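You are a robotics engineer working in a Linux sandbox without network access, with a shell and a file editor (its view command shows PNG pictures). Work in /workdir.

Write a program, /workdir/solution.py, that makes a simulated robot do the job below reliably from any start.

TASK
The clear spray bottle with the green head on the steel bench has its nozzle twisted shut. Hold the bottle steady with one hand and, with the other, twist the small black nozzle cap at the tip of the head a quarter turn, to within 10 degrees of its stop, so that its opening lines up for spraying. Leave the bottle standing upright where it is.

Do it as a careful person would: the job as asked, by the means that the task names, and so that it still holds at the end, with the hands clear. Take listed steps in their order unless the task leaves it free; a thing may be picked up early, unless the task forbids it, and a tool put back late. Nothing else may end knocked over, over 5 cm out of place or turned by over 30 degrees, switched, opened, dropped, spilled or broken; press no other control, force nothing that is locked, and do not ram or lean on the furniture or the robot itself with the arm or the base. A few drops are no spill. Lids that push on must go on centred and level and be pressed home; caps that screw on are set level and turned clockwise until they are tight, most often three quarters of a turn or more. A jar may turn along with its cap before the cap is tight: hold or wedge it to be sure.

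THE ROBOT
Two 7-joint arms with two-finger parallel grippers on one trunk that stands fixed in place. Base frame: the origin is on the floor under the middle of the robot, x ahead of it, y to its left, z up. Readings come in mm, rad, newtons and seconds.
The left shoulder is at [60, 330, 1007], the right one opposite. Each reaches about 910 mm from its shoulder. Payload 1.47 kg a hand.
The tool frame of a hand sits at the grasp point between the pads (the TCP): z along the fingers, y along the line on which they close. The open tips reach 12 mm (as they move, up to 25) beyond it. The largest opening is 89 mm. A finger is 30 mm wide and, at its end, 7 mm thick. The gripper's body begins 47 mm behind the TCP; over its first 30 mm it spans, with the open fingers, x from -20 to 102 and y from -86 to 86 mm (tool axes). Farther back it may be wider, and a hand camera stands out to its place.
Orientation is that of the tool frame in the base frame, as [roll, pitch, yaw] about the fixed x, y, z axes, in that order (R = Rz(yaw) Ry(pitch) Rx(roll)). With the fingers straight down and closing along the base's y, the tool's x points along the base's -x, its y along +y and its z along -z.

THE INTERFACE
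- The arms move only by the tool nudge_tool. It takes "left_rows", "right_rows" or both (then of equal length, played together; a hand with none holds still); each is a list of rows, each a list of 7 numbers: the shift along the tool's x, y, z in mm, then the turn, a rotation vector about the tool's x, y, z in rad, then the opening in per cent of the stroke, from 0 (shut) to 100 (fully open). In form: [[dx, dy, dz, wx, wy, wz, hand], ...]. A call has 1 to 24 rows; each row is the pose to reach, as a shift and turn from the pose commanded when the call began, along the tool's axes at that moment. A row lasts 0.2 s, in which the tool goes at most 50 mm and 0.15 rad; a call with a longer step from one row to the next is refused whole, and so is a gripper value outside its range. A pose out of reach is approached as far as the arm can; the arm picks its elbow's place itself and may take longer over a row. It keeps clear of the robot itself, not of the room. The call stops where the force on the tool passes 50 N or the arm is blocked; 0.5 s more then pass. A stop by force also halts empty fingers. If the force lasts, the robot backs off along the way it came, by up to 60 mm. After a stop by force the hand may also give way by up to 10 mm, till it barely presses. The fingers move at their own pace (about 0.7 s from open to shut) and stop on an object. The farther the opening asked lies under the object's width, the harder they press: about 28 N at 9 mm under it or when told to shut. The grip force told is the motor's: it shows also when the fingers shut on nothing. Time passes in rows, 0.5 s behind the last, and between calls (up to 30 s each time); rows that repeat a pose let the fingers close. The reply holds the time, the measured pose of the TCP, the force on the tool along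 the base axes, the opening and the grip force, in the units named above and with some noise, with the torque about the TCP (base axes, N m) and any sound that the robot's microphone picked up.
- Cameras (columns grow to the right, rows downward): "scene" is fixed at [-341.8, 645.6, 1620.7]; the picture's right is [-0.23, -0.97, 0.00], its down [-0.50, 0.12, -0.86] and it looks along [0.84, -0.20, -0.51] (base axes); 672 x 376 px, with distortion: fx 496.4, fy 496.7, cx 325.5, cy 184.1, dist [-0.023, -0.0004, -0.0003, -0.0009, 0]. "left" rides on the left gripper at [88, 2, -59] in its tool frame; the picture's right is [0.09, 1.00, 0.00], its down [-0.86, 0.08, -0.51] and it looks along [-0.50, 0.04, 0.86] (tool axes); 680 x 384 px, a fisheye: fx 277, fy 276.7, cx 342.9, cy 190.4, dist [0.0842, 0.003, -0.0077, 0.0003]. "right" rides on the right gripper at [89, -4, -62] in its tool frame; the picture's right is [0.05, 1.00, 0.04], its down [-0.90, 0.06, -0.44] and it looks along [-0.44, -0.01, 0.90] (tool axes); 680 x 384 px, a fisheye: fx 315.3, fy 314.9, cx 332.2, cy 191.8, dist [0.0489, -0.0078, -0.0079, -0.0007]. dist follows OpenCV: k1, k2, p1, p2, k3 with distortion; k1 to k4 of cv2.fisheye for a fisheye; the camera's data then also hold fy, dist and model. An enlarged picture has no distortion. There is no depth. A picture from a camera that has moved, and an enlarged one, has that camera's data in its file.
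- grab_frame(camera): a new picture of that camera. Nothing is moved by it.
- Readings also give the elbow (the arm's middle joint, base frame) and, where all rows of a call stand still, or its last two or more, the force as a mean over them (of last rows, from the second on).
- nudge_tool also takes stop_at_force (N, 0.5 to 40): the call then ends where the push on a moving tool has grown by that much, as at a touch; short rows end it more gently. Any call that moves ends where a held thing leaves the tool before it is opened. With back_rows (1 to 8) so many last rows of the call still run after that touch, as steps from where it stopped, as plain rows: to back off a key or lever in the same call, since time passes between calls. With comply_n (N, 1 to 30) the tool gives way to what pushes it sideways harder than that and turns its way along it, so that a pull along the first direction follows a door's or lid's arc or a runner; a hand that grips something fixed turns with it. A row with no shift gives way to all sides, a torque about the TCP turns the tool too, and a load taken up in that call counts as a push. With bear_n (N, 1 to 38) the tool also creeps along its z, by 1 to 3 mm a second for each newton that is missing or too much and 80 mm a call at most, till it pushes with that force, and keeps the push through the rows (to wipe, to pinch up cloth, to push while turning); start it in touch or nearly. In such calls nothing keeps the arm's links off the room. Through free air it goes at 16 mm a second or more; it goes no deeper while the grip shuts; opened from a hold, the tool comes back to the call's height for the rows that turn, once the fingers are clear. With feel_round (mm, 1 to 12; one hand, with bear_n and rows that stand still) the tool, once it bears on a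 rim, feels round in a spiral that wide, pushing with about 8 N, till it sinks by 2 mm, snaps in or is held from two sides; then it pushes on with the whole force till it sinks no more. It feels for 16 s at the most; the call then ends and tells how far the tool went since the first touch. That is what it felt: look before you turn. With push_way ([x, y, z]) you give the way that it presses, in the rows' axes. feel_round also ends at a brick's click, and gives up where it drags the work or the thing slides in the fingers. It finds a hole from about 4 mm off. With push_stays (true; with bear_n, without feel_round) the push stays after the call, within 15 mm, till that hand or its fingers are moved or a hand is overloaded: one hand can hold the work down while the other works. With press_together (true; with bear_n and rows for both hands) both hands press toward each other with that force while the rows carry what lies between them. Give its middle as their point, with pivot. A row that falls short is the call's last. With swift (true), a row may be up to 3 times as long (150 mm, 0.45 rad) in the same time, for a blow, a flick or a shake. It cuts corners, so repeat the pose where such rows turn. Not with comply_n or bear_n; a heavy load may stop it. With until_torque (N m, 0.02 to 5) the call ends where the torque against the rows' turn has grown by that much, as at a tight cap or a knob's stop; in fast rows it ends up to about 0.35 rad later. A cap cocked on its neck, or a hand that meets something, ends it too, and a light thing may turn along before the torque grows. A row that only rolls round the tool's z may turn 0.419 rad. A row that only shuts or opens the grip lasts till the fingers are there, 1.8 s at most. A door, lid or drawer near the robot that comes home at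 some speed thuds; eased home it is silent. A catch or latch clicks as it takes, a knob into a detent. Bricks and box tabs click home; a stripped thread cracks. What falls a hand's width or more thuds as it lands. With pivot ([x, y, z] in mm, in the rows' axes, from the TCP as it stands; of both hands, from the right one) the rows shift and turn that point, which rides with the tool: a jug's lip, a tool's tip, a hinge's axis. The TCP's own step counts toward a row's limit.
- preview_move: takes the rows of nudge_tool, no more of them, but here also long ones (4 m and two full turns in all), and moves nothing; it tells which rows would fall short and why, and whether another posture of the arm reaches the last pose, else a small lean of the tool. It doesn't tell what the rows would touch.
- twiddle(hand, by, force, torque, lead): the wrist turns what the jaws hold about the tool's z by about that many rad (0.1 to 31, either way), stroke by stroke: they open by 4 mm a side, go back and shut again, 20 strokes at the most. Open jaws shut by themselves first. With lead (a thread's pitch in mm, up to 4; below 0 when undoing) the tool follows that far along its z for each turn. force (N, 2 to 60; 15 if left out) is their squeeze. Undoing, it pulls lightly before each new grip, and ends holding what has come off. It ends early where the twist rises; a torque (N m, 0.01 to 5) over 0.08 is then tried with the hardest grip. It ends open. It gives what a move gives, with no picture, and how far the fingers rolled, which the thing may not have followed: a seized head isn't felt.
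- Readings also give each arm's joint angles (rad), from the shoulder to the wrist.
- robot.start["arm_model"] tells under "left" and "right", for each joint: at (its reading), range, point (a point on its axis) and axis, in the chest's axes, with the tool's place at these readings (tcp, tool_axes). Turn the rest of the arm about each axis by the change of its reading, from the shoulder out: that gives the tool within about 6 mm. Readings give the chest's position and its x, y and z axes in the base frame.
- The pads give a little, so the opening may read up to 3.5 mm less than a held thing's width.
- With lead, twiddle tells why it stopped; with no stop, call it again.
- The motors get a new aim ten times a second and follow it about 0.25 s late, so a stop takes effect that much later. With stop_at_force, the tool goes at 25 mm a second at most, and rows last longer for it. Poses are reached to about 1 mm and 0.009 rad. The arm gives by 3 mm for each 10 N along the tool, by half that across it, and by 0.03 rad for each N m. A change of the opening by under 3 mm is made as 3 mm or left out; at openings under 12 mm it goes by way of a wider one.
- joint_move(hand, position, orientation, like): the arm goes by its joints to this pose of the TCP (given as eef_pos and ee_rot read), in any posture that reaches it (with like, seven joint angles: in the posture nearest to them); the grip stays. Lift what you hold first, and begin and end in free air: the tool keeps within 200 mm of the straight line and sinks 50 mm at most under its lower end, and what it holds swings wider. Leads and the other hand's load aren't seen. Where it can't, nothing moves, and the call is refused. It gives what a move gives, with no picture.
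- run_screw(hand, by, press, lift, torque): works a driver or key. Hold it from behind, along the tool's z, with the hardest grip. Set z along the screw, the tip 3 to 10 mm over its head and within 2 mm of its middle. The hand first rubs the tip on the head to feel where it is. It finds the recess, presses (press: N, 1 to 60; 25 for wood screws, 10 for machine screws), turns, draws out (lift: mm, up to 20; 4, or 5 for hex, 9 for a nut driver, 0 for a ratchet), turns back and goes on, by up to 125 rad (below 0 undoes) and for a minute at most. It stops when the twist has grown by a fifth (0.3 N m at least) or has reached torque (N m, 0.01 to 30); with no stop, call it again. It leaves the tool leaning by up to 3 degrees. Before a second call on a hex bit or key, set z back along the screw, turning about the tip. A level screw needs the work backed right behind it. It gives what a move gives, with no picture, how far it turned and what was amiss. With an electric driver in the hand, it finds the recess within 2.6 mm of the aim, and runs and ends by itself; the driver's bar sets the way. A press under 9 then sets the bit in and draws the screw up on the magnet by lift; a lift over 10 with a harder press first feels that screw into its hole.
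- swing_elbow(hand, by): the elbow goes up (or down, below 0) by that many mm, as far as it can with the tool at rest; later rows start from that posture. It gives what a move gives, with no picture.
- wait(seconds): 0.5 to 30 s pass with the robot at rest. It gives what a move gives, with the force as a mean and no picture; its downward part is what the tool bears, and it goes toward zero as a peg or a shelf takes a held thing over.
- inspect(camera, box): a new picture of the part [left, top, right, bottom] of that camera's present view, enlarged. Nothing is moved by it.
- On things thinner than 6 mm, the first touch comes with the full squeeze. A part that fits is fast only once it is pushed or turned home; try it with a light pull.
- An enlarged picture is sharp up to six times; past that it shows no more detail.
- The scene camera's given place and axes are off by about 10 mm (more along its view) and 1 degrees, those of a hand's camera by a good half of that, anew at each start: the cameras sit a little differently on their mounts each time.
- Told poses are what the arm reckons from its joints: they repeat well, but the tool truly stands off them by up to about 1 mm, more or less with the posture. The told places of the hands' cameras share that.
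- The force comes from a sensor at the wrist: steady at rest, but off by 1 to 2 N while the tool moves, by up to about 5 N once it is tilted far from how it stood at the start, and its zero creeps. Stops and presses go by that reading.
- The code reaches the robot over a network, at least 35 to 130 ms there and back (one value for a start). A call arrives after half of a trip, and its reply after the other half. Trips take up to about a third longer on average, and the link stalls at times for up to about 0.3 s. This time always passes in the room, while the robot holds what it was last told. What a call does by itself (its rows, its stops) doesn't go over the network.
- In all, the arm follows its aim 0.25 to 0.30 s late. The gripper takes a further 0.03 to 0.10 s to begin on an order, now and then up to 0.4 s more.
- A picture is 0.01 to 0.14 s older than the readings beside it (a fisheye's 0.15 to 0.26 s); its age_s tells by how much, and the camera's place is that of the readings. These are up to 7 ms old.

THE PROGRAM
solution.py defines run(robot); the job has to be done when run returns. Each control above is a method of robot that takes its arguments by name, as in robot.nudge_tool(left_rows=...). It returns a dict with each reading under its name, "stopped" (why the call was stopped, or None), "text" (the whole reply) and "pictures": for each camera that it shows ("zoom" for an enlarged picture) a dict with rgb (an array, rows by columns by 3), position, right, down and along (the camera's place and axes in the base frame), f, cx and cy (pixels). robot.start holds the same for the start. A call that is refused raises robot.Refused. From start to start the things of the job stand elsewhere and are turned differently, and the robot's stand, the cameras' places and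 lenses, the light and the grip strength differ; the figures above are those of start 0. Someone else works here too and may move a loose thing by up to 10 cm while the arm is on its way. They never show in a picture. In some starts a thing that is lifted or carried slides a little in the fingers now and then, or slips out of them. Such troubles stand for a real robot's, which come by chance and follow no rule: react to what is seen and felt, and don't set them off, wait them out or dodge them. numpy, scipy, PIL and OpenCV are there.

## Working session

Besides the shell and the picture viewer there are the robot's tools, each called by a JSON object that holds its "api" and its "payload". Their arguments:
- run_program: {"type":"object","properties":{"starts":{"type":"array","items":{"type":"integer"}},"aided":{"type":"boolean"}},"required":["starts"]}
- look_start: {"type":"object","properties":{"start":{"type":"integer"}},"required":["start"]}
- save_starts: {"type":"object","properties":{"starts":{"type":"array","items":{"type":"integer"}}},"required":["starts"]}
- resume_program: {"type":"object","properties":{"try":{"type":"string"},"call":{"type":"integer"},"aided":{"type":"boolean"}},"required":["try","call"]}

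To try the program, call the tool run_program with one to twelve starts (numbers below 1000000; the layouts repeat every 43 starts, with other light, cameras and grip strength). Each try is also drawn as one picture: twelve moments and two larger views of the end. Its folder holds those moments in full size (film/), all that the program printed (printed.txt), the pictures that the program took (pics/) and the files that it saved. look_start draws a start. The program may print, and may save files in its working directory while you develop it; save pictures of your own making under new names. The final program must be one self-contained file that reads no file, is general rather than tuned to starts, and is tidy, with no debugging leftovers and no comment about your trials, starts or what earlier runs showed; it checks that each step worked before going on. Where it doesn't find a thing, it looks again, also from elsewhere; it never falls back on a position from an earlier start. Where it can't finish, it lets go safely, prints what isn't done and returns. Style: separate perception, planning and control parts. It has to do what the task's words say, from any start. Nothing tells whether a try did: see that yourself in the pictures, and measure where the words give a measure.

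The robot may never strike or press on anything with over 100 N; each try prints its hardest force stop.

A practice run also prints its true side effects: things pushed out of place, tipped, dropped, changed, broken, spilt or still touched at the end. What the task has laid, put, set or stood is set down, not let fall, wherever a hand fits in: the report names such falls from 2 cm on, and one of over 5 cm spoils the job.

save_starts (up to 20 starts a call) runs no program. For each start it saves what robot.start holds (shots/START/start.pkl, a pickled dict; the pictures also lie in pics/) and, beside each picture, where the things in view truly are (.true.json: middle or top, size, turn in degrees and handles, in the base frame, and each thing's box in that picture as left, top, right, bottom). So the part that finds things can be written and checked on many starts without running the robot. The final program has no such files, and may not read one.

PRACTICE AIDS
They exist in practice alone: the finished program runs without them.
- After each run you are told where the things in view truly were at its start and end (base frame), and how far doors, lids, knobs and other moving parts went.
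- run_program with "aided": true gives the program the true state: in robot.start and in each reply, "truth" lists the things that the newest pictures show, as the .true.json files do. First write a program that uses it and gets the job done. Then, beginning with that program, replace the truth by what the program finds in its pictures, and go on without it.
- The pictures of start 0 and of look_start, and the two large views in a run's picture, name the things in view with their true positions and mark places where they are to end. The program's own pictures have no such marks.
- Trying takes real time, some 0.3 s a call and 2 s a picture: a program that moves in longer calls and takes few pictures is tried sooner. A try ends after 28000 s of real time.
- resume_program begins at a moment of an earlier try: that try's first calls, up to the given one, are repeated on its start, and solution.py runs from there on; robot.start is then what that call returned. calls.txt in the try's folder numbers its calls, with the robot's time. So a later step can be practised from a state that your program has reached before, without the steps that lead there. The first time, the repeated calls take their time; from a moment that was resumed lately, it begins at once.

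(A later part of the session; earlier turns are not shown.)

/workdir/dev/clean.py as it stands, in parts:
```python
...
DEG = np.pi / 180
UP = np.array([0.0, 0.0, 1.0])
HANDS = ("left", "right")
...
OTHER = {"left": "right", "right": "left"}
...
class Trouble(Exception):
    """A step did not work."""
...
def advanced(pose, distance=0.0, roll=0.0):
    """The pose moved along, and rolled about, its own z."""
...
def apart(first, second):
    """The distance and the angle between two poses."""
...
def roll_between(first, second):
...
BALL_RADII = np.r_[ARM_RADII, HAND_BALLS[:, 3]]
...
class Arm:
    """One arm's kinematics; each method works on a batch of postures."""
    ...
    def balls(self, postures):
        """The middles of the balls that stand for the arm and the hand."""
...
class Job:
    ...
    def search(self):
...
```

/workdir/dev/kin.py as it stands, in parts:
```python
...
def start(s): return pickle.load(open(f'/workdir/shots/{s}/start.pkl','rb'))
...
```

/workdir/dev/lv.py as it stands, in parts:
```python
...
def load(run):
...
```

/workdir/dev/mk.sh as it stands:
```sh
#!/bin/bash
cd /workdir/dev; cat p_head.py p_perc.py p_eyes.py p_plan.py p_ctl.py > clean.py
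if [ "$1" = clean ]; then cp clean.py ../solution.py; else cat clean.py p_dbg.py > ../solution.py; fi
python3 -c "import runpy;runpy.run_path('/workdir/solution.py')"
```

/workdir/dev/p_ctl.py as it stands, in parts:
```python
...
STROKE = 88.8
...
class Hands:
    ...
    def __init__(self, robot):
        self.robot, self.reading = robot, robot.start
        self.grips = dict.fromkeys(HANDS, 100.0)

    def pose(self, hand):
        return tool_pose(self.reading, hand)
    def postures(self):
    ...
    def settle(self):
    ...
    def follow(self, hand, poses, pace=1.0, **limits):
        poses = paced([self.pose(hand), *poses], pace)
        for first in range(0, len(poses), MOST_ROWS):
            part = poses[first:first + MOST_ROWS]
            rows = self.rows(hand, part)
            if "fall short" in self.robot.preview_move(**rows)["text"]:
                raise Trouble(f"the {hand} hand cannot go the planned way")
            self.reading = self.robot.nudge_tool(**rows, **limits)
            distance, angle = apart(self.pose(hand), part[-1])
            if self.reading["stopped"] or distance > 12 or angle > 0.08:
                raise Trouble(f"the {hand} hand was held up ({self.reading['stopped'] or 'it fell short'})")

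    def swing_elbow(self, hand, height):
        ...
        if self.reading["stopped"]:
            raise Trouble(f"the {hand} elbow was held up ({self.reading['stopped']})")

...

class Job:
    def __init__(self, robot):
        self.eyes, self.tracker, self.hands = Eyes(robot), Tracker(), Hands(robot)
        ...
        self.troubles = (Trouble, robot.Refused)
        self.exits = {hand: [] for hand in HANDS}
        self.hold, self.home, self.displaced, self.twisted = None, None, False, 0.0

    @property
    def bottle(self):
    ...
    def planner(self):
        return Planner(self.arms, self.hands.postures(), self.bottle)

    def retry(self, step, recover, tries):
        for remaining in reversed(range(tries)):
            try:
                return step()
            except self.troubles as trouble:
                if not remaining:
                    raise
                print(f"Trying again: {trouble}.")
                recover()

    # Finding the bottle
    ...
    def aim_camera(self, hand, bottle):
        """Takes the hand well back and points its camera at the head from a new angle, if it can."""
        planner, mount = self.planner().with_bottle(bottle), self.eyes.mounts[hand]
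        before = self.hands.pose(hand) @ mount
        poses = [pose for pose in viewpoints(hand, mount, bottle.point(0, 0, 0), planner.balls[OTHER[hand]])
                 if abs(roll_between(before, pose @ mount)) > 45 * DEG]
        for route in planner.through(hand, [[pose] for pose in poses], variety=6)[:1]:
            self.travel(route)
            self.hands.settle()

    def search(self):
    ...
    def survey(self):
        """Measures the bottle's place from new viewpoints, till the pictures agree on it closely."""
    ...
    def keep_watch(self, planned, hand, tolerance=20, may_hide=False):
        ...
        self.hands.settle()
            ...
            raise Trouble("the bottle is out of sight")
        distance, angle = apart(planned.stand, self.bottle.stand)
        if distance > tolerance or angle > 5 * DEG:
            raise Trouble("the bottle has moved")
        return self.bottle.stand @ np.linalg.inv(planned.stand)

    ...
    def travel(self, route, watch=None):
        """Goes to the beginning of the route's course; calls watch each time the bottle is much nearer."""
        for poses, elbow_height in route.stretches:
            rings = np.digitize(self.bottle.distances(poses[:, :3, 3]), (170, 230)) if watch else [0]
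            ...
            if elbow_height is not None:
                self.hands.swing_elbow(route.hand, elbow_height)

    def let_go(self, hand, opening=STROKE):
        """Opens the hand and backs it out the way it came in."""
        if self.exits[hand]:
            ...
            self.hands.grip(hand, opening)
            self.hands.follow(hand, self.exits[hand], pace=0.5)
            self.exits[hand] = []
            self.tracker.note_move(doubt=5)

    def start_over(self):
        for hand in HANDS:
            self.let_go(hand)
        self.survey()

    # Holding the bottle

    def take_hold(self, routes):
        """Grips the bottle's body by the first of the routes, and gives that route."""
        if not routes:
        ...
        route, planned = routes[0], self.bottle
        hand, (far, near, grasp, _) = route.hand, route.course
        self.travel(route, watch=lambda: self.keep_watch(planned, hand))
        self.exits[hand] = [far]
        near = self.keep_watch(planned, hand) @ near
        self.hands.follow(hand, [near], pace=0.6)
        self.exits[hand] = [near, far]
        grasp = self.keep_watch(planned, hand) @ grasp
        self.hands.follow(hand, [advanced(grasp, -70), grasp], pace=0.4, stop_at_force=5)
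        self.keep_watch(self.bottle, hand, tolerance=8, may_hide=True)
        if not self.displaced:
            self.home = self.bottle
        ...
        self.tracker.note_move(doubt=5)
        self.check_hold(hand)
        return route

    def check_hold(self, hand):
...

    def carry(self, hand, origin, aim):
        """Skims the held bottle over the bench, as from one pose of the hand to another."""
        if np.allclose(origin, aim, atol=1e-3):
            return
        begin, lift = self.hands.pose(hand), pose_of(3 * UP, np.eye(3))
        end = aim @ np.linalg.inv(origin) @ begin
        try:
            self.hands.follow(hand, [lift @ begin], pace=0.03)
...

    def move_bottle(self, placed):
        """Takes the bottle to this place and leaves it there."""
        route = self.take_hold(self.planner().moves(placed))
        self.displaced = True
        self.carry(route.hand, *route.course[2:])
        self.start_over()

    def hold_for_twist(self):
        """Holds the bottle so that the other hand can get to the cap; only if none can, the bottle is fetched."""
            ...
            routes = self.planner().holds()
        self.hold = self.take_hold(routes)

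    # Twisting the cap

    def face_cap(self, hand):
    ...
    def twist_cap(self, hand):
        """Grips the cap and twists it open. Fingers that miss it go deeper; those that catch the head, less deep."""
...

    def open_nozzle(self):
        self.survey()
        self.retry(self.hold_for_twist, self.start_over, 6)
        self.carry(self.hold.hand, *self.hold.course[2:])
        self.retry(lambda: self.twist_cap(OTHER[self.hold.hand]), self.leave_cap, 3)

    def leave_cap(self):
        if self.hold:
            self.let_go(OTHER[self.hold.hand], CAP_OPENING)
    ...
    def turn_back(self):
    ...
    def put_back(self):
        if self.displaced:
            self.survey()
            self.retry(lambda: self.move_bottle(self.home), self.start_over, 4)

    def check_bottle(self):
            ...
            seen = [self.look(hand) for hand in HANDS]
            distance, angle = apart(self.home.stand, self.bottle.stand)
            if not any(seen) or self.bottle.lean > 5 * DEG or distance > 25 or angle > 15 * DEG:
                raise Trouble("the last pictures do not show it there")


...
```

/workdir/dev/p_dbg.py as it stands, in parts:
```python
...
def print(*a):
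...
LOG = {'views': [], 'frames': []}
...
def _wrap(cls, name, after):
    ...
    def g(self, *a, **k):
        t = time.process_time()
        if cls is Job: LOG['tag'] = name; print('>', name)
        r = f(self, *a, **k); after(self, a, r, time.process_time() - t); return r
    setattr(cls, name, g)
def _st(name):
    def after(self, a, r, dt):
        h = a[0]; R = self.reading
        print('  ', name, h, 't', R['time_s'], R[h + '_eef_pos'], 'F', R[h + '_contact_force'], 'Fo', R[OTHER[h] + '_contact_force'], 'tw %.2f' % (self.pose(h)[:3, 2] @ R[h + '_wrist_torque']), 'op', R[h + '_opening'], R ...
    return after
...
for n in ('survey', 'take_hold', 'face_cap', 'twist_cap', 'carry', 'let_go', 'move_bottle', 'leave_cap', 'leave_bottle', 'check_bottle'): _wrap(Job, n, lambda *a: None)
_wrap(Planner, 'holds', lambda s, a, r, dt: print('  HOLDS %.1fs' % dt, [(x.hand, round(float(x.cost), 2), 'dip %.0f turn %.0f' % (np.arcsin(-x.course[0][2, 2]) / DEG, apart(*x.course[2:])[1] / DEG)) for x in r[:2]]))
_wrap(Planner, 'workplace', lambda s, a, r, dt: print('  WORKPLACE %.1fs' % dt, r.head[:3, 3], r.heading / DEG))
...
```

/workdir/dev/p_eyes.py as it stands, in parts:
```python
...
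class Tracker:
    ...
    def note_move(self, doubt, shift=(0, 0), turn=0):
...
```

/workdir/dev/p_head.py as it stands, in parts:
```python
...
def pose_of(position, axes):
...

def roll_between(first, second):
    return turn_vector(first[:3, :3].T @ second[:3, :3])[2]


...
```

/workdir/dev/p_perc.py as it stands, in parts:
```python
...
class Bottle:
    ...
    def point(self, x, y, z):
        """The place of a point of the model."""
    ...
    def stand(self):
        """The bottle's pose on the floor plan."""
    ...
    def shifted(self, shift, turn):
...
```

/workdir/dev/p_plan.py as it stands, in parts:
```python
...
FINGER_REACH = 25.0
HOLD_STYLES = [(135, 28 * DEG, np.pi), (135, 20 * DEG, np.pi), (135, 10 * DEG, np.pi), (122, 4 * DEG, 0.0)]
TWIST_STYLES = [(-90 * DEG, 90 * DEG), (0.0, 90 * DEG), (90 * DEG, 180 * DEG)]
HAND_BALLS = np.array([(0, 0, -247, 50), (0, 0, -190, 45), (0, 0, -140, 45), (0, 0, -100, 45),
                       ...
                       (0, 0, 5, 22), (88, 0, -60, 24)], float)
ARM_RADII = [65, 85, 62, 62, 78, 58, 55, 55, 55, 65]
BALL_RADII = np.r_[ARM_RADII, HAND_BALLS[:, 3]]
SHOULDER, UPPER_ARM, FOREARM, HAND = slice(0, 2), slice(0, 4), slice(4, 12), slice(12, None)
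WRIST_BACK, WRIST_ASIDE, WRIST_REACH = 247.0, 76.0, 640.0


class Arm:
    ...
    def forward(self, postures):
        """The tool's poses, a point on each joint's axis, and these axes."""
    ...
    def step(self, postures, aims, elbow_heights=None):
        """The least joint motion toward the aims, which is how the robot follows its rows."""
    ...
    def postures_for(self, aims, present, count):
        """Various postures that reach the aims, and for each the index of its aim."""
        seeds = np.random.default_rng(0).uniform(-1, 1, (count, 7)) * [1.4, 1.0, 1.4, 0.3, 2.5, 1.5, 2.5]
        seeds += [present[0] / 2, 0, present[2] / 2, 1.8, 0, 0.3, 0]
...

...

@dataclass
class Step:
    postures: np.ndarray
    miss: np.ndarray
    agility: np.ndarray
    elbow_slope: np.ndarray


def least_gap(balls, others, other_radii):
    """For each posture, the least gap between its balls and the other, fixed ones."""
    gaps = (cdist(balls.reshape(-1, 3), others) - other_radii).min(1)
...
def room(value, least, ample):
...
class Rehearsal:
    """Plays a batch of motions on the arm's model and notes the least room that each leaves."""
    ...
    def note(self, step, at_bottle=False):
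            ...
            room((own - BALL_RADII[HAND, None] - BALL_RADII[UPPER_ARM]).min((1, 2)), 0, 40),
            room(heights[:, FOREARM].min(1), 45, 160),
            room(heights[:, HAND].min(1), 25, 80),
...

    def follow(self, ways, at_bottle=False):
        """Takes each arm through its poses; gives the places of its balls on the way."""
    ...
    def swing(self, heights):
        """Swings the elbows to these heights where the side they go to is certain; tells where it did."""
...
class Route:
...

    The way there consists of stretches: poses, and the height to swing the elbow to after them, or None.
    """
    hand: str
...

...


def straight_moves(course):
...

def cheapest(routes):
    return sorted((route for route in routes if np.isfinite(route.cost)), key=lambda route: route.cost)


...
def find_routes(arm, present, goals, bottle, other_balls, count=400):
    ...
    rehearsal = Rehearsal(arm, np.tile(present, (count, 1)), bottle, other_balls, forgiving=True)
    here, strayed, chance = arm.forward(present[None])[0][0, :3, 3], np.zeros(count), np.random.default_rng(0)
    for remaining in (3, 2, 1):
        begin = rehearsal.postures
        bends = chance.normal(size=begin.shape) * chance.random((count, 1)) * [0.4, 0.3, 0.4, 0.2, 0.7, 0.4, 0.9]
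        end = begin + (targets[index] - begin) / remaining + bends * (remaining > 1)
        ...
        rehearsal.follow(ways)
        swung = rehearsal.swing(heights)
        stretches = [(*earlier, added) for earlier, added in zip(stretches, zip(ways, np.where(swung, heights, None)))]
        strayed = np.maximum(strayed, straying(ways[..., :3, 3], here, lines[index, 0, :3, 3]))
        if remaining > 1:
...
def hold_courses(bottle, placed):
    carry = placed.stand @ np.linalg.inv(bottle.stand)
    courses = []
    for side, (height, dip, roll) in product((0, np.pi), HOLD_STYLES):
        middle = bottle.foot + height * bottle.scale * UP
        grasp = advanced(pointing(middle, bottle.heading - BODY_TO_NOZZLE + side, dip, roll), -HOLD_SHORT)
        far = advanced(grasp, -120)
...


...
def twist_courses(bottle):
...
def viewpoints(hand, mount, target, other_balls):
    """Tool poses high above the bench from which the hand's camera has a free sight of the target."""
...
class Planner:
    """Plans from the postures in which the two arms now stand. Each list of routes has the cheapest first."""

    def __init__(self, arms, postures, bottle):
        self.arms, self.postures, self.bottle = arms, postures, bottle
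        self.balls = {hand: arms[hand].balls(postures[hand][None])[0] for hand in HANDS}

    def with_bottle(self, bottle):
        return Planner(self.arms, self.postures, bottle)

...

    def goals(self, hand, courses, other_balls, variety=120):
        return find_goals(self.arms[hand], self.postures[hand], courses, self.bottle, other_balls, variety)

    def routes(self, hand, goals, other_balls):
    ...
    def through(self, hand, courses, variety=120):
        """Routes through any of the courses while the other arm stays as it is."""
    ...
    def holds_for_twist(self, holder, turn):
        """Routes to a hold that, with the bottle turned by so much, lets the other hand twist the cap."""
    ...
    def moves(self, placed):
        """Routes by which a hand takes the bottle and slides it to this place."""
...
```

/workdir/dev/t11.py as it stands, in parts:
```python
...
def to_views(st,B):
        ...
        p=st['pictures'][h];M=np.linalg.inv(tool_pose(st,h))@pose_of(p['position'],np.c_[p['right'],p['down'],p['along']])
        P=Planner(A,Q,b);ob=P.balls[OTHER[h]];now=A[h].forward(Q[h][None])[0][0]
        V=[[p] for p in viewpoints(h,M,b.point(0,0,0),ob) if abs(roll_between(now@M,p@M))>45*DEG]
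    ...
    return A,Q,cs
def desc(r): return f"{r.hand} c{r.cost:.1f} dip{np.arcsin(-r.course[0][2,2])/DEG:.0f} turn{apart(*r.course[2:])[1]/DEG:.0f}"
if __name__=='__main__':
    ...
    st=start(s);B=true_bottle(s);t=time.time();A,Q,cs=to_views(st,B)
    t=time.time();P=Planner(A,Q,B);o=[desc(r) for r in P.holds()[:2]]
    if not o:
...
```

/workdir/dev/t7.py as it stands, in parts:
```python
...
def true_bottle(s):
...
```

```bash
cd /workdir/dev && cat > t23.py <<'EOF'
exec(open('clean.py').read())
import pickle,re,collections
import matplotlib; matplotlib.use('Agg'); import matplotlib.pyplot as plt
EOF
cat > t23.py <<'EOF'
exec(open('clean.py').read())
import pickle,re,collections
from scipy.optimize import differential_evolution
np.set_printoptions(precision=1,suppress=True,linewidth=220)
out,st=pickle.load(open('../runs/019_start60/probe.pkl','rb'));A={h:Arm(st,h) for h in HANDS}
free=[];hit=[];C=collections.Counter()
for h,P,t in out:
    m=re.search(r'\(row (\d+): ([^;]*);',t);b=A[h].balls(P)
    if not m: free.append(b);C['ok']+=1;continue
    k=int(m[1])-1;C[m[2]]+=1;free.append(b[:k])
    if 'body' in m[2]: hit.append(b[k])
print(C);free=np.concatenate(free);hit=np.array(hit)
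def gap(b,x):
    cx,r,top=x
    d=np.sqrt((b[...,0]-cx)**2+b[...,1]**2+np.maximum(b[...,2]-top,0)**2)-r-BALL_RADII
    return d[:,2:].min(1),d[:,2:].argmin(1)+2
def cost(x): return np.minimum(np.maximum(-gap(free,x)[0],0),25).sum()+np.minimum(np.maximum(gap(hit,x)[0],0),25).sum()
r=differential_evolution(cost,[(-150,50),(10,150),(1400,1900)],seed=0,maxiter=30);print(r.x,r.fun)
g,i=gap(hit,r.x)
for k in np.argsort(-g)[:45]: print(round(g[k]),i[k],hit[k,i[k]].round(), 'lowest',hit[k,4:][hit[k,4:,2].argmin()].round())
g,i=gap(free,r.x);print('free')
for k in np.argsort(g)[:12]: print(round(g[k]),i[k],free[k,i[k]].round())
EOF
python3 t23.py
```

```text
Counter({"the arm would meet the robot's body": 215, 'ok': 83, 'the arm is stretched': 1, 'the arm would meet the other arm': 1})
[-113.5   31.6 1820.5] 3891.0400095701625
172 19 [108. -55. 819.] lowest [132.  11. 735.]
146 19 [  41. -129.  802.] lowest [100. -57. 744.]
136 19 [ 78.  -1. 866.] lowest [138.  27. 779.]
135 19 [ 72. -45. 855.] lowest [ 89.  19. 768.]
113 19 [  55.   12. 1510.] lowest [-149.  386. 1211.]
111 14 [  51.   29. 1533.] lowest [ -52.  459. 1251.]
109 19 [  28.  -85. 1476.] lowest [ 133. -473. 1258.]
107 4 [  88.  -78. 1162.] lowest [124.  37. 770.]
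99 19 [  41.    1. 1491.] lowest [ -90.  398. 1255.]
92 12 [  50.  -41. 1584.] lowest [ -38. -400. 1279.]
88 19 [  28.   23. 1521.] lowest [ -48.  455. 1254.]
86 8 [  59.    0. 1470.] lowest [  59. -210. 1279.]
85 14 [  28.    8. 1488.] lowest [  28. -502. 1248.]
84 10 [  48.   35. 1542.] lowest [ -82.  316. 1268.]
83 9 [  65.   18. 1514.] lowest [ 126.   -8. 1260.]
83 9 [  60.   45. 1485.] lowest [  67. -249. 1293.]
80 16 [  18.   12. 1503.] lowest [   8.  457. 1271.]
77 9 [  56.   38. 1525.] lowest [  60. -215. 1281.]
76 14 [ -19.  -93. 1530.] lowest [  33. -461. 1273.]
76 19 [  18.    5. 1501.] lowest [   8.  413. 1288.]
75 19 [  11.  -40. 1498.] lowest [  29.  384. 1298.]
74 10 [  25.   72. 1550.] lowest [ -39.  390. 1281.]
74 19 [  -5.   70. 1683.] lowest [ -58.  414. 1267.]
74 9 [  56.  -11. 1552.] lowest [  61. -248. 1293.]
73 10 [ -70. -148. 1526.] lowest [-149. -414. 1202.]
72 19 [  14.   -5. 1488.] lowest [  54. -290. 1302.]
71 19 [   7.  -40. 1462.] lowest [  74. -302. 1303.]
71 19 [ -26.   91. 1454.] lowest [ -86.  461. 1231.]
70 9 [  41.  -63. 1570.] lowest [  54. -289. 1302.]
70 19 [  -3.   58. 1337.] lowest [ -44.  375. 1282.]
69 10 [  -1. -101. 1563.] lowest [ -65. -394. 1269.]
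68 19 [ -94. -123. 1465.] lowest [-151. -228. 1190.]
68 9 [  44.   48. 1494.] lowest [  17.  340. 1301.]
68 14 [ -55. -110. 1578.] lowest [-175. -390. 1179.]
68 10 [  36.    2. 1542.] lowest [  46. -347. 1304.]
67 19 [ -14.   73. 1471.] lowest [  77. -265. 1297.]
67 19 [   5.  -30. 1522.] lowest [  40.  403. 1295.]
66 10 [ -22. -116. 1556.] lowest [ -90. -372. 1260.]
63 19 [ -25.  -79. 1489.] lowest [  13. -401. 1292.]
62 14 [ -17.  -70. 1402.] lowest [-126.  383. 1233.]
62 19 [   4.  -10. 1544.] lowest [   0. -432. 1280.]
62 9 [  37.  -49. 1516.] lowest [  42. -329. 1304.]
62 14 [ -24.  -78. 1403.] lowest [  37.  352. 1303.]
62 11 [   6.   70. 1594.] lowest [ -40.  385. 1282.]
61 11 [ -43.  118. 1463.] lowest [-172.  425. 1167.]
free
-60 5 [-143.    5.  947.]
-48 7 [ -79.   17. 1306.]
-42 5 [-103.  -47. 1231.]
-36 9 [ -55.  -16. 1419.]
-35 6 [-165.    1. 1217.]
-34 18 [ -94.    0. 1316.]
-33 9 [ -51.    4. 1212.]
-26 19 [-103.   28. 1350.]
-21 8 [ -49.   -7. 1349.]
-19 19 [ -84.   22. 1680.]
-18 9 [ -41.  -30. 1437.]
-17 9 [ -34.    3. 1227.]
```

```bash
cd /workdir/dev && cat >> t23.py <<'EOF'
print('----')
for name,T in dict(a=[(-30,0,z,60) for z in range(1060,1700,70)]+[(0,0,z,100) for z in (700,800,900)]+[(-30,0,1600,90)],
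  b=[(-40,0,z,60) for z in range(1060,1700,70)]+[(0,0,z,100) for z in (700,800,900)]+[(-20,0,1560,90)],
  c=[(-30,0,z,65) for z in range(1060,1700,70)]+[(0,0,z,100) for z in (700,800,900)]).items():
    T=np.array(T,float);gh=least_gap(hit,T[:,:3],T[:,3]);gf=least_gap(free,T[:,:3],T[:,3])
    print(name,np.percentile(gh,[0,10,50,90,97,100]),np.percentile(gf,[0,1,5,10]))
    for k in np.argsort(-gh)[:5]:
        i=(cdist(hit[k],T[:,:3])-T[:,3]-BALL_RADII[:,None]).min(1).argmin();print('   ',round(gh[k]),i,hit[k,i].round())
EOF
sed -i 's/^for k in np.argsort(-g)\[:45\]/for k in []/; s/^for k in np.argsort(g)\[:12\]/for k in []/; s/maxiter=30/maxiter=1/' t23.py; python3 t23.py
```

```text
Counter({"the arm would meet the robot's body": 215, 'ok': 83, 'the arm is stretched': 1, 'the arm would meet the other arm': 1})
[-111.3   29.6 1746.5] 3890.7128481391187
free
----
a [-126.6  -87.1  -51.9  -11.9   27.7   55.2] [-119.5  -82.   -52.5  -27.4]
    55 19 [ -94. -123. 1465.]
    46 10 [-199.  -70. 1565.]
    38 10 [-189.  -46. 1537.]
    35 9 [-162. -136. 1585.]
    33 10 [ -73. -135. 1457.]
b [-126.6  -90.7  -59.2  -21.5   18.6   51.9] [-116.3  -77.3  -50.   -26.6]
    52 10 [-199.  -70. 1565.]
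    51 19 [ -94. -123. 1465.]
    44 9 [-162. -136. 1585.]
    36 11 [-160.  -94. 1535.]
    28 11 [ -43. -151. 1503.]
c [-126.6  -87.9  -51.5  -10.4   27.9   63.1] [-124.5  -85.9  -53.3  -26.8]
    63 9 [-162. -136. 1585.]
    57 9 [-203.  -71. 1489.]
    51 11 [-160.  -94. 1535.]
    50 19 [ -94. -123. 1465.]
    38 11 [ -16. -144. 1507.]
```

```bash
cd /workdir/dev && python3 - <<'EOF'
s=open('t23.py').read()
a=s.index('for name,T in dict(');b=s.index('.items():')
s=s[:a]+"""for name,T in dict(a=[(0,0,750,100),(0,0,880,90),(-60,0,1010,80),(-70,0,1140,70),(-70,0,1270,70),(-70,0,1400,70),(-80,0,1530,110)],
 b=[(0,0,750,100),(-30,0,880,90),(-80,0,1010,80),(-90,0,1140,70),(-90,0,1270,70),(-90,0,1400,70),(-80,0,1530,100)])"""+s[b:]
open('t23.py','w').write(s)
EOF
python3 t23.py; grep -n "swing_elbow" ../runs/018_start60/calls.txt | head; sed -n 1,5p ../runs/018_start60/calls.txt | cut -c1-300
```

```text
Counter({"the arm would meet the robot's body": 215, 'ok': 83, 'the arm is stretched': 1, 'the arm would meet the other arm': 1})
[-111.3   29.6 1746.5] 3890.7128481391187
free
----
a [-131.6  -79.4  -46.8  -19.9   -7.    13. ] [-105.9  -60.7  -30.5   -8.1]
    13 19 [  28.  -85. 1476.]
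    12 18 [132.  11. 735.]
    5 19 [ -94. -123. 1465.]
    3 19 [  55.   12. 1510.]
    -1 14 [  51.   29. 1533.]
b [-113.9  -70.4  -38.1   -9.9    3.    23. ] [-92.1 -47.1 -18.2   4.6]
    23 19 [  28.  -85. 1476.]
    15 19 [ -94. -123. 1465.]
    13 19 [  55.   12. 1510.]
    12 18 [132.  11. 735.]
    9 14 [  51.   29. 1533.]
77:77 65.2 s swing_elbow
110:110 97.9 s swing_elbow
126:126 109.3 s swing_elbow
1 1.0 s preview_move
2 3.6 s nudge_tool
3 3.7 s preview_move
4 6.0 s nudge_tool
5 6.1 s preview_move
```

```bash
cd /workdir/dev && cp p_plan.py p_plan_v1.py.bak && cp p_ctl.py p_ctl_v1.py.bak && python3 - <<'EOF'
s=open('p_plan.py').read()
def rep(a,b,n=1):
    global s
    assert s.count(a)==n,(a,s.count(a)); s=s.replace(a,b)
rep("""HOLD_STYLES = [(135, 28 * DEG, np.pi), (135, 20 * DEG, np.pi), (135, 10 * DEG, np.pi), (122, 4 * DEG, 0.0)]
""","""HOLD_HEIGHT = 135.0
HOLD_STYLES = [(28 * DEG, np.pi), (20 * DEG, np.pi), (10 * DEG, np.pi), (10 * DEG, 0.0), (2 * DEG, 0.0)]
""")
rep("""ARM_RADII =""","""TRUNK_BALLS = np.array([(0, 0, 750, 100), (0, 0, 880, 90), (-60, 0, 1010, 80), (-70, 0, 1140, 70),
                        (-70, 0, 1270, 70), (-70, 0, 1400, 70), (-80, 0, 1530, 110)], float)
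ARM_RADII =""")
rep("""WRIST_BACK, WRIST_ASIDE, WRIST_REACH = 247.0, 76.0, 640.0
""","""WRIST_BACK, WRIST_ASIDE, WRIST_REACH = 247.0, 76.0, 640.0
CHANCE = np.random.default_rng(0)
""")
rep("np.random.default_rng(0).uniform","CHANCE.uniform")
rep("here, strayed, chance = arm.forward(present[None])[0][0, :3, 3], np.zeros(count), np.random.default_rng(0)","here, strayed = arm.forward(present[None])[0][0, :3, 3], np.zeros(count)")
rep("chance.normal(size=begin.shape) * chance.random","CHANCE.normal(size=begin.shape) * CHANCE.random")
rep("""            room(heights[:, FOREARM]""","""            room(least_gap(balls, TRUNK_BALLS[:, :3], TRUNK_BALLS[:, 3]), 0, 30),
            room(heights[:, FOREARM]""")
rep("""    The way there consists of stretches: poses, and the height to swing the elbow to after them, or None.
""","""    Each stretch of the way there has poses, a height to swing the elbow to after them or None, and a last posture.
""")
rep("""        swung = rehearsal.swing(heights)
        stretches = [(*earlier, added) for earlier, added in zip(stretches, zip(ways, np.where(swung, heights, None)))]
""","""        heights = np.where(rehearsal.swing(heights), heights, None)
        stretches = [(*earlier, added) for earlier, added in zip(stretches, zip(ways, heights, rehearsal.postures))]
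""")
rep("""    courses = []
    for side, (height, dip, roll) in product((0, np.pi), HOLD_STYLES):
        middle = bottle.foot + height * bottle.scale * UP
""","""    middle = bottle.foot + HOLD_HEIGHT * bottle.scale * UP
    courses = []
    for side, (dip, roll) in product((0, np.pi), HOLD_STYLES):
""")
rep("""def cheapest(routes):""","""def passes(course, pose):
    return any(np.all(np.less(apart(on_way, pose), (15, 5 * DEG))) for on_way in straight_moves(course))


def cheapest(routes):""")
rep('''    """Plans from the postures in which the two arms now stand. Each list of routes has the cheapest first."""

    def __init__(self, arms, postures, bottle):
        self.arms, self.postures, self.bottle = arms, postures, bottle
''','''    """Plans from the arms' present postures, and shuns the poses in which a hand has bumped into something.

    Each list of routes has the cheapest first.
    """

    def __init__(self, arms, postures, bottle, bumps):
        self.arms, self.postures, self.bottle, self.bumps = arms, postures, bottle, bumps
''')
rep("Planner(self.arms, self.postures, bottle)","Planner(self.arms, self.postures, bottle, self.bumps)")
rep("""    def goals(self, hand, courses, other_balls, variety=120):
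""","""    def goals(self, hand, courses, other_balls, variety=120):
        courses = [course for course in courses if not any(passes(course, bump) for bump in self.bumps)]
""")
open('p_plan.py','w').write(s)

s=open('p_ctl.py').read()
rep("""        self.grips = dict.fromkeys(HANDS, 100.0)
""","""        self.grips = dict.fromkeys(HANDS, 100.0)
        self.bumps = []
""")
rep("""            distance, angle = apart(self.pose(hand), part[-1])
            if self.reading["stopped"] or distance > 12 or angle > 0.08:
                raise Trouble(f"the {hand} hand was held up ({self.reading['stopped'] or 'it fell short'})")
""","""            if "force" in (self.reading["stopped"] or ""):
                raise Bump(f"the {hand} hand has met something")
            distance, angle = apart(self.pose(hand), part[-1])
            if self.reading["stopped"] or distance > 12 or angle > 0.08:
                raise Trouble(f"the {hand} hand was held up")
""")
rep("""        self.bumps = []
""","")
rep("""        self.exits = {hand: [] for hand in HANDS}
""","""        self.exits, self.bumps = {hand: [] for hand in HANDS}, []
""")
rep("Planner(self.arms, self.hands.postures(), self.bottle)","Planner(self.arms, self.hands.postures(), self.bottle, self.bumps)")
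open('p_ctl.py','w').write(s)
s=open('t11.py').read()
s=s.replace("Planner(A,Q,b)","Planner(A,Q,b,[])").replace("Planner(A,Q,B)","Planner(A,Q,B,[])").replace(" turn{apart"," {'up' if r.course[2][2,0]>0 else 'dn'} turn{apart")
open('t11.py','w').write(s)
EOF
./mk.sh; (python3 t11.py 0 > o0.txt &  python3 t11.py 1 > o1.txt; wait); sort -n o0.txt o1.txt
```

```text
 0 [525. 857. 819.]  230 v[0.1 0.1 0.1 0.1] ['WORK', array([-101., -377.]), 0] 4.5s
 1 [748. 137. 813.]  138 v[0.1 0.1 0.  0.1] ['right c0.7 dip28 dn turn0'] 3.6s
 2 [564. 130. 890.]  145 v[0.1 0.1 0.1 0.1] ['right c0.6 dip28 dn turn0'] 1.7s
 3 [793.  24. 807.]  176 v[0. 0. 0. 0.] ['right c1.1 dip10 up turn0'] 2.7s
 4 [ 469. -321.  813.]   42 v[0.1 0.1 0.1 0.1] ['right c2.1 dip28 dn turn25', 'left c4.7 dip10 up turn25'] 3.7s
 5 [792. -59. 796.]  110 v[0.1 0.1 0.  0. ] ['right c0.7 dip28 dn turn0'] 2.5s
 6 [824. -81. 818.]  181 v[0.1 0.  0.  0.1] ['right c1.0 dip10 up turn0'] 2.4s
 7 [781. 124. 801.]   81 v[0.1 0.  0.1 0. ] ['WORK', array([0., 0.]), 40] 4.0s
 8 [559. -30. 908.]  116 v[0.1 0.1 0.  0. ] ['right c0.5 dip20 dn turn0'] 3.9s
 9 [681.  43. 817.]  163 v[0.  0.1 0.1 0. ] ['right c1.0 dip20 dn turn0'] 2.4s
10 [588. -73. 903.]  190 v[0.1 0.1 0.  0. ] ['right c0.6 dip10 up turn0', 'left c0.6 dip10 up turn0'] 4.2s
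11 [547. -91. 804.]   99 v[0.1 0.1 0.  0.1] ['right c0.7 dip28 dn turn0'] 2.6s
12 [ 705. -199.  794.]  108 v[0. 0. 0. 0.] ['right c0.8 dip28 dn turn0'] 2.1s
13 [ 654. -106.  803.]  151 v[0.1 0.1 0.  0. ] ['right c1.1 dip28 dn turn0'] 2.2s
14 [823.  41. 812.]  179 v[0.  0.1 0.  0. ] ['right c1.0 dip28 dn turn0'] 2.8s
15 [755.  68. 911.]  219 v[0.1 0.1 0.  0.1] ['left c0.4 dip10 up turn0'] 2.3s
16 [582.  18. 797.]  224 v[0.  0.  0.  0.1] ['right c0.9 dip10 up turn0', 'left c1.1 dip10 up turn0'] 3.5s
17 [ 388. -176.  883.]  134 v[0.1 0.1 0.  0. ] ['right c3.1 dip20 dn turn0', 'right c4.6 dip20 dn turn12'] 7.1s
18 [764.  51. 908.]  100 v[0.1 0.1 0.  0. ] ['right c0.5 dip20 dn turn0'] 1.7s
19 [ 703. -166.  809.]   72 v[0.1 0.1 0.1 0. ] ['right c2.0 dip28 dn turn12'] 1.5s
20 [680.  14. 914.]  182 v[0.1 0.1 0.  0. ] ['right c0.6 dip10 up turn0'] 2.3s
21 [786. -15. 803.]  134 v[0. 0. 0. 0.] ['right c0.8 dip28 dn turn0'] 2.6s
22 [812.  40. 876.]  202 v[0.1 0.1 0.  0. ] ['right c1.0 dip2 up turn0'] 1.6s
23 [769.  76. 828.]   64 v[0.1 0.1 0.1 0.1] ['WORK', array([0., 0.]), 40] 2.7s
24 [ 663. -219.  795.]  144 v[0.  0.1 0.1 0. ] ['right c1.1 dip28 dn turn0'] 1.9s
25 [ 634. -121.  917.]  158 v[0.1 0.1 0.1 0.1] ['right c0.6 dip10 up turn0'] 2.7s
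26 [731.  69. 805.]  106 v[0.1 0.  0.  0. ] ['right c0.7 dip28 dn turn0'] 2.1s
27 [819. -35. 788.]   88 v[0.1 0.  0.  0.1] ['right c2.6 dip20 dn turn12'] 1.5s
28 [694. -99. 879.]   71 v[0.  0.  0.1 0.1] ['right c2.0 dip20 dn turn12'] 1.7s
29 [ 729. -137.  803.]  213 v[0.1 0.  0.1 0. ] ['left c0.6 dip10 up turn0'] 2.6s
30 [ 611. -127.  815.]  211 v[0.1 0.  0.  0. ] ['right c0.9 dip10 up turn0', 'left c0.9 dip10 up turn0'] 3.3s
31 [749. -25. 812.]  199 v[0.1 0.  0.  0.1] ['right c1.0 dip10 up turn0'] 1.9s
32 [697.  17. 906.]  107 v[0.1 0.1 0.  0. ] ['right c0.4 dip20 dn turn0'] 2.1s
33 [727. -24. 913.]  161 v[0.1 0.1 0.  0.1] ['right c0.6 dip10 up turn0', 'left c1.7 dip10 up turn0'] 5.2s
34 [699. -94. 786.]  126 v[0. 0. 0. 0.] ['right c0.8 dip28 dn turn0'] 3.1s
35 [741. 159. 804.]  204 v[0.1 0.  0.1 0. ] ['right c1.5 dip20 dn turn0'] 2.2s
36 [ 589. -169.  800.]  166 v[0.  0.1 0.1 0. ] ['right c1.7 dip28 dn turn0'] 1.9s
37 [644.  81. 901.]  174 v[0.1 0.1 0.1 0.1] ['right c0.5 dip10 up turn0', 'left c2.5 dip28 dn turn0'] 4.4s
38 [656.  -5. 901.]  112 v[0.1 0.1 0.  0.1] ['right c0.4 dip20 dn turn0'] 3.5s
39 [ 591. -136.  872.]   66 v[0.1 0.1 0.  0. ] ['right c2.4 dip2 up turn25', 'right c2.7 dip20 dn turn12'] 3.4s
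40 [ 617. -158.  899.]  160 v[0.1 0.1 0.1 0. ] ['right c0.9 dip10 up turn0'] 2.9s
41 [587. -13. 882.]  141 v[0.1 0.1 0.1 0. ] ['right c0.8 dip28 dn turn0'] 2.8s
42 [736. -74. 901.]  112 v[0.1 0.1 0.  0. ] ['right c0.4 dip20 dn turn0'] 2.8s
```

```bash
cd /workdir/dev && cat > t24.py <<'EOF'
exec(open('t11.py').read().split("\nif __name__")[0])
s=int(sys.argv[1]);st=start(s);B=true_bottle(s);A,Q,cs=to_views(st,B);P=Planner(A,Q,B,[])
def rooms(g,b,ob):
    R=Rehearsal(A[g.hand],g.posture[None],b,ob,False);R.follow(straight_moves(g.course)[None],True);return np.minimum(R.rooms[0],1)
print('limits agility own trunk forearm hand column other')
for turn in (0,-12,-25,-40,12,25):
  T=P.with_bottle(B.shifted(0,turn*DEG))
  for h in HANDS:
    o=OTHER[h]
    G=P.goals(h,hold_courses(B,T.bottle),P.balls[o]);W=T.goals(o,twist_courses(T.bottle),P.balls[h][SHOULDER])
    print(turn,h,len(G),len(W),[desc(r) for r in P.holds_for_twist(h,turn*DEG)])
    for g in G[:2]: print('   H',desc(g),g.course[2][:3,2],g.posture,rooms(g,B,P.balls[o]))
    for g in W[:1]: print('   T %.1f'%g.cost,g.posture,rooms(g,T.bottle,P.balls[h][SHOULDER]))
EOF
python3 t24.py 17
```

```text
limits agility own trunk forearm hand column other
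0 left 8 18 []
   H left c0.4 dip28 dn turn0 [ 0.87  0.15 -0.47] [ 1.06  0.38  0.66  1.54 -1.24  1.74 -1.16] [1.   1.   1.   1.   1.   0.97 0.63 1.  ]
   H left c0.4 dip20 dn turn0 [ 0.93  0.16 -0.34] [ 0.94  0.5   0.9   1.57 -1.46  1.92 -1.09] [1.   1.   1.   1.   1.   0.72 0.92 0.84]
   T 0.5 [ 1.73 -0.02 -0.21  2.05 -1.18  2.24  2.17] [1.   1.   1.   0.75 1.   1.   1.   1.  ]
0 right 8 28 []
   H right c0.7 dip28 dn turn0 [ 0.87  0.15 -0.47] [ 0.68 -1.03  0.47  2.64  2.59 -0.8   1.17] [0.54 1.   1.   1.   1.   0.97 0.63 1.  ]
   H right c0.8 dip28 dn turn0 [ 0.87  0.15 -0.47] [-0.11 -1.36  0.33  2.62 -2.65 -0.77 -0.17] [0.43 1.   1.   1.   0.97 0.97 0.63 1.  ]
   T 0.4 [ 2.11 -0.36 -0.6   2.64  0.83 -1.11 -2.28] [0.78 1.   1.   1.   1.   1.   1.   1.  ]
-12 left 8 16 []
   H left c0.4 dip28 dn turn12 [ 0.87  0.15 -0.47] [ 1.07  0.38  0.65  1.54 -1.23  1.73 -1.16] [1.   1.   1.   1.   1.   0.97 0.63 1.  ]
   H left c0.4 dip20 dn turn12 [ 0.93  0.16 -0.34] [ 0.94  0.5   0.92  1.57 -1.47  1.93 -1.09] [1.   1.   1.   1.   1.   0.72 0.92 0.84]
   T 0.5 [ 1.68  0.2  -0.3   1.8  -1.11  2.29  2.14] [1. 1. 1. 1. 1. 1. 1. 1.]
-12 right 9 11 ['right c4.1 dip28 dn turn12']
   H right c0.7 dip28 dn turn12 [ 0.87  0.15 -0.47] [ 0.67 -1.03  0.47  2.63  2.59 -0.8   1.17] [0.54 1.   1.   1.   1.   0.97 0.63 1.  ]
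   H right c0.7 dip28 dn turn12 [ 0.87  0.15 -0.47] [-0.15 -1.37  0.32  2.63 -2.62 -0.79 -0.22] [0.54 1.   1.   1.   0.94 0.97 0.63 1.  ]
   T 0.6 [-0.5  -0.85  0.92  2.69 -0.68 -1.17 -0.44] [0.63 1.   1.   1.   1.   1.   1.   1.  ]
-25 left 9 11 []
   H left c0.4 dip28 dn turn25 [ 0.87  0.15 -0.47] [ 1.08  0.38  0.64  1.54 -1.23  1.73 -1.16] [1.   1.   1.   1.   1.   0.97 0.63 1.  ]
   H left c0.4 dip20 dn turn25 [ 0.93  0.16 -0.34] [ 0.95  0.49  0.89  1.57 -1.45  1.91 -1.09] [1.   1.   1.   1.   1.   0.72 0.92 0.84]
   T 0.5 [ 1.81  0.49 -0.7   1.52 -0.96  2.26  1.99] [1. 1. 1. 1. 1. 1. 1. 1.]
-25 right 2 40 []
   H right c0.8 dip28 dn turn25 [ 0.87  0.15 -0.47] [ 0.75 -1.    0.46  2.65  2.51 -0.83  1.27] [0.46 1.   1.   1.   1.   0.97 0.63 1.  ]
   H right c1.3 dip28 dn turn25 [ 0.87  0.15 -0.47] [ 1.11 -0.89  0.34  2.7   2.26 -1.02  1.59] [0.15 1.   1.   1.   1.   0.97 0.63 1.  ]
   T 0.3 [ 0.44 -0.65  0.3   2.58  2.21  0.73 -2.15] [0.94 1.   1.   1.   1.   1.   1.   1.  ]
-40 left 9 11 []
   H left c0.5 dip28 dn turn40 [ 0.87  0.15 -0.47] [ 1.1   0.37  0.6   1.55 -1.22  1.72 -1.16] [1.   1.   1.   1.   1.   0.97 0.63 1.  ]
   H left c0.5 dip20 dn turn40 [ 0.93  0.16 -0.34] [ 0.99  0.47  0.83  1.57 -1.43  1.89 -1.09] [1.   1.   1.   0.97 1.   0.72 0.92 0.84]
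   T 0.4 [ 1.65  0.87 -0.95  1.14 -0.78  2.31  1.74] [1. 1. 1. 1. 1. 1. 1. 1.]
-40 right 3 66 []
   H right c0.9 dip28 dn turn40 [ 0.87  0.15 -0.47] [ 0.81 -0.98  0.45  2.66  2.46 -0.86  1.33] [0.4  1.   1.   1.   1.   0.97 0.63 1.  ]
   H right c1.3 dip28 dn turn40 [ 0.87  0.15 -0.47] [ 1.14 -0.88  0.33  2.7   2.25 -1.04  1.61] [0.15 1.   1.   1.   0.96 0.97 0.63 1.  ]
   T 0.2 [ 0.75 -0.43 -0.2   2.44  1.81  0.98 -2.12] [1. 1. 1. 1. 1. 1. 1. 1.]
12 left 9 0 []
   H left c0.4 dip28 dn turn12 [ 0.87  0.15 -0.47] [ 1.12  0.37  0.57  1.55 -1.21  1.71 -1.17] [1.   1.   1.   0.96 1.   0.97 0.63 1.  ]
   H left c0.4 dip28 dn turn12 [ 0.87  0.15 -0.47] [ 0.98  0.41  0.77  1.54 -1.28  1.77 -1.15] [1.   1.   1.   1.   1.   0.97 0.63 1.  ]
12 right 6 15 ['right c3.7 dip20 dn turn12']
   H right c0.9 dip28 dn turn12 [ 0.87  0.15 -0.47] [ 0.61 -1.05  0.48  2.62  2.65 -0.77  1.09] [0.37 1.   1.   1.   1.   0.97 0.63 1.  ]
   H right c0.9 dip28 dn turn12 [ 0.87  0.15 -0.47] [-0.28 -1.42  0.29  2.66 -2.47 -0.86 -0.4 ] [0.39 1.   1.   1.   0.83 0.97 0.63 1.  ]
   T 0.5 [ 1.41 -0.53 -0.03  2.52 -1.97  0.87  0.56] [1. 1. 1. 1. 1. 1. 1. 1.]
25 left 10 0 []
   H left c0.4 dip28 dn turn25 [ 0.87  0.15 -0.47] [ 1.08  0.38  0.63  1.55 -1.23  1.73 -1.16] [1.   1.   1.   1.   1.   0.97 0.63 1.  ]
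   H left c0.5 dip28 dn turn25 [ 0.87  0.15 -0.47] [ 0.9   0.45  0.89  1.54 -1.33  1.82 -1.14] [1.   1.   1.   1.   1.   0.97 0.63 1.  ]
25 right 4 0 []
   H right c1.0 dip28 dn turn25 [ 0.87  0.15 -0.47] [ 0.61 -1.05  0.48  2.62  2.65 -0.77  1.09] [0.31 1.   1.   1.   1.   0.97 0.63 1.  ]
   H right c1.0 dip28 dn turn25 [ 0.87  0.15 -0.47] [-0.24 -1.4   0.3   2.65 -2.51 -0.84 -0.35] [0.31 1.   1.   1.   0.86 0.97 0.63 1.  ]
```

```bash
cd /workdir/dev && python3 - <<'EOF'
s=open('p_ctl.py').read()
def rep(a,b,n=1):
    global s
    assert s.count(a)==n,(a,s.count(a)); s=s.replace(a,b)
rep("""            if "force" in (self.reading["stopped"] or ""):
                raise Bump(f"the {hand} hand has met something")
""","")
rep("""raise Trouble(f"the {hand} elbow was held up ({self.reading['stopped']})")""","""raise Trouble(f"the {hand} elbow was held up")""")
rep("""        for remaining in reversed(range(tries)):
            try:
                return step()
            except self.troubles as trouble:
                if not remaining:
                    raise
                print(f"Trying again: {trouble}.")
                recover()
""","""        for attempt in range(1, tries + 1):
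            try:
                if attempt > 1:
                    recover()
                return step()
            except self.troubles as trouble:
                if attempt == tries:
                    raise
                print(f"Trying again: {trouble}.")
""")
rep("""        planner, mount = self.planner().with_bottle(bottle), self.eyes.mounts[hand]
        before = self.hands.pose(hand) @ mount
        poses = [pose for pose in viewpoints(hand, mount, bottle.point(0, 0, 0), planner.balls[OTHER[hand]])
                 if abs(roll_between(before, pose @ mount)) > 45 * DEG]
        for route in planner.through(hand, [[pose] for pose in poses], variety=6)[:1]:
            self.travel(route)
            self.hands.settle()
""","""        mount = self.eyes.mounts[hand]
        poses = viewpoints(hand, mount, bottle.point(0, 0, 0), self.planner().balls[OTHER[hand]])
        courses = [[pose] for pose in poses
                   if abs(roll_between(self.hands.pose(hand) @ mount, pose @ mount)) > 45 * DEG]

        def go_there():
            for route in self.planner().with_bottle(bottle).through(hand, courses, variety=6)[:1]:
                self.travel(route)

        self.retry(go_there, self.hands.settle, 3)
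        self.hands.settle()
""")
rep("for poses, elbow_height in route.stretches:","for poses, elbow_height, posture in route.stretches:")
rep("""                self.hands.swing_elbow(route.hand, elbow_height)
""","""                self.hands.swing_elbow(route.hand, elbow_height)
            if np.abs(self.hands.postures()[route.hand] - posture).max() > 0.4:
                raise Trouble(f"the {route.hand} arm took another posture than planned")
""")
rep("""            self.hands.follow(hand, self.exits[hand], pace=0.5)
            self.exits[hand] = []
            self.tracker.note_move(doubt=5)

    def start_over(self):
        for hand in HANDS:
            self.let_go(hand)
        self.survey()
""","""            self.tracker.note_move(doubt=5)
        while self.exits[hand]:
            self.hands.follow(hand, [self.exits[hand].pop(0)], pace=0.5)

    def start_over(self):
        self.leave_cap()
        self.turn_back()
        for hand in HANDS:
            self.let_go(hand)
        self.survey()
""")
rep('''    def let_go(self, hand, opening=STROKE):''','''    def feel_along(self, hand, poses):
        """Follows the poses gently, and notes it if something is in the way."""
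        try:
            self.hands.follow(hand, poses, pace=0.4, stop_at_force=5)
        finally:
            if self.hands.reading["stopped"]:
                self.bumps.append(self.hands.pose(hand))

    def let_go(self, hand, opening=STROKE):''')
rep("self.hands.follow(hand, [near], pace=0.6)","self.feel_along(hand, [near])")
rep("self.hands.follow(hand, [advanced(grasp, -70), grasp], pace=0.4, stop_at_force=5)","self.feel_along(hand, [advanced(grasp, -70), grasp])")
rep("""        self.hold = self.take_hold(routes)
""","""        self.hold = self.take_hold(routes)
        self.gripped_at = self.hands.pose(self.hold.hand)
        self.carry(self.hold.hand, *self.hold.course[2:])
""")
rep("""    def open_nozzle(self):
        self.survey()
        self.retry(self.hold_for_twist, self.start_over, 6)
        self.carry(self.hold.hand, *self.hold.course[2:])
        self.retry(lambda: self.twist_cap(OTHER[self.hold.hand]), self.leave_cap, 3)
""","""    def open_nozzle(self):
        def hold_and_twist():
            self.hold_for_twist()
            self.retry(lambda: self.twist_cap(OTHER[self.hold.hand]), self.leave_cap, 2)

        self.survey()
        self.retry(hold_and_twist, self.start_over, 6)
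""")
open('p_ctl.py','w').write(s)
EOF
grep -n "self.hold\b\|self.hold\.\|gripped_at" p_ctl.py
```

```text
87:        self.hold, self.home, self.displaced, self.twisted = None, None, False, 0.0
261:        self.hold = self.take_hold(routes)
262:        self.gripped_at = self.hands.pose(self.hold.hand)
263:        self.carry(self.hold.hand, *self.hold.course[2:])
325:            self.retry(lambda: self.twist_cap(OTHER[self.hold.hand]), self.leave_cap, 2)
331:        if self.hold:
332:            self.let_go(OTHER[self.hold.hand], CAP_OPENING)
333:            self.aim_camera(OTHER[self.hold.hand], self.bottle)
334:            self.hands.grip(OTHER[self.hold.hand], STROKE)
337:        if self.hold:
338:            self.carry(self.hold.hand, *self.hold.course[:1:-1])
```

```bash
cd /workdir/dev && python3 - <<'EOF'
s=open('p_ctl.py').read()
def rep(a,b,n=1):
    global s
    assert s.count(a)==n,(a,s.count(a)); s=s.replace(a,b)
rep("""class Job:
""",'''@dataclass
class Hold:
    """The hand on the bottle, the pose in which it took hold, and the pose to which it is to take the bottle."""
    hand: str
    taken: np.ndarray
    aim: np.ndarray


class Job:
''')
rep("self.hold, self.home, self.displaced, self.twisted =","self.hold, self.home, self.carried, self.twisted =")
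rep('''routes, and gives that route."""''','''routes."""''')
rep("""        hand, (far, near, grasp, _) = route.hand, route.course
""","""        hand, (far, near, grasp, aim) = route.hand, route.course
        move = aim @ np.linalg.inv(grasp)
""")
rep("if not self.displaced:","if not self.carried:")
rep("""        self.check_hold(hand)
        return route
""","""        self.check_hold(hand)
        return Hold(hand, self.hands.pose(hand), move @ self.hands.pose(hand))
""")
rep('''    def carry(self, hand, origin, aim):
        """Skims the held bottle over the bench, as from one pose of the hand to another."""
        if np.allclose(origin, aim, atol=1e-3):
            return
        begin, lift = self.hands.pose(hand), pose_of(3 * UP, np.eye(3))
        end = aim @ np.linalg.inv(origin) @ begin
''','''    def carry(self, hand, end):
        """Skims the held bottle over the bench till the hand has this pose."""
        begin, lift = self.hands.pose(hand), pose_of(3 * UP, np.eye(3))
        if alike(begin, end, 5, 3 * DEG):
            return
        self.check_hold(hand)
        self.carried = True
''')
rep("""        route = self.take_hold(self.planner().moves(placed))
        self.displaced = True
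        self.carry(route.hand, *route.course[2:])
""","""        hold = self.take_hold(self.planner().moves(placed))
        self.carry(hold.hand, hold.aim)
""")
rep("""        self.gripped_at = self.hands.pose(self.hold.hand)
        self.carry(self.hold.hand, *self.hold.course[2:])
""","""        self.carry(self.hold.hand, self.hold.aim)
""")
rep("""        if self.hold:
            self.carry(self.hold.hand, *self.hold.course[:1:-1])
""","""        hold, self.hold = self.hold, None
        if hold:
            self.carry(hold.hand, hold.taken)
""")
rep("""        if self.displaced:
            self.survey()
            self.retry(lambda: self.move_bottle(self.home), self.start_over, 4)
""","""        def move_home():
            for _ in range(2):
                if not alike(self.bottle.stand, self.home.stand, 12, 8 * DEG):
                    self.move_bottle(self.home)

        if self.carried:
            self.survey()
            self.retry(move_home, self.start_over, 4)
""")
rep("""            distance, angle = apart(self.home.stand, self.bottle.stand)
            if not any(seen) or self.bottle.lean > 5 * DEG or distance > 25 or angle > 15 * DEG:
""","""            at_home = alike(self.bottle.stand, self.home.stand, 25, 15 * DEG)
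            if not (any(seen) and at_home and self.bottle.lean < 5 * DEG):
""")
rep("""        distance, angle = apart(planned.stand, self.bottle.stand)
        if distance > tolerance or angle > 5 * DEG:
""","""        if not alike(planned.stand, self.bottle.stand, tolerance, 5 * DEG):
""")
rep("""            distance, angle = apart(self.pose(hand), part[-1])
            if self.reading["stopped"] or distance > 12 or angle > 0.08:
""","""            if self.reading["stopped"] or not alike(self.pose(hand), part[-1], 12, 0.08):
""")
open('p_ctl.py','w').write(s)
s=open('p_head.py').read()
rep("""def roll_between(""","""def alike(first, second, distance, angle):
    return all(np.less(apart(first, second), (distance, angle)))


def roll_between(""")
open('p_head.py','w').write(s)
s=open('p_plan.py').read()
rep("np.all(np.less(apart(on_way, pose), (15, 5 * DEG)))","alike(on_way, pose, 15, 5 * DEG)")
open('p_plan.py','w').write(s)
s=open('p_dbg.py').read()
rep("""R['stopped'] or '', 'err""","""(R['stopped'] or '')[:70], 'q', np.array(R[h + '_joint angles']), 'err""")
rep("""        if cls is Job: LOG['tag'] = name; print('>', name)
""","""        if cls is Job: LOG['tag'] = name; print('>', name, *([(h and round(h), q) for _, h, q in a[0].stretches] if name == 'travel' else []))
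""")
rep("""'dip %.0f turn %.0f' % (np.arcsin(-x.course[0][2, 2]) / DEG,""","""'dip %.0f up %d turn %.0f' % (np.arcsin(-x.course[0][2, 2]) / DEG, x.course[0][2, 0] > 0,""")
open('p_dbg.py','w').write(s)
EOF
./mk.sh
```

```text
(no output)
```

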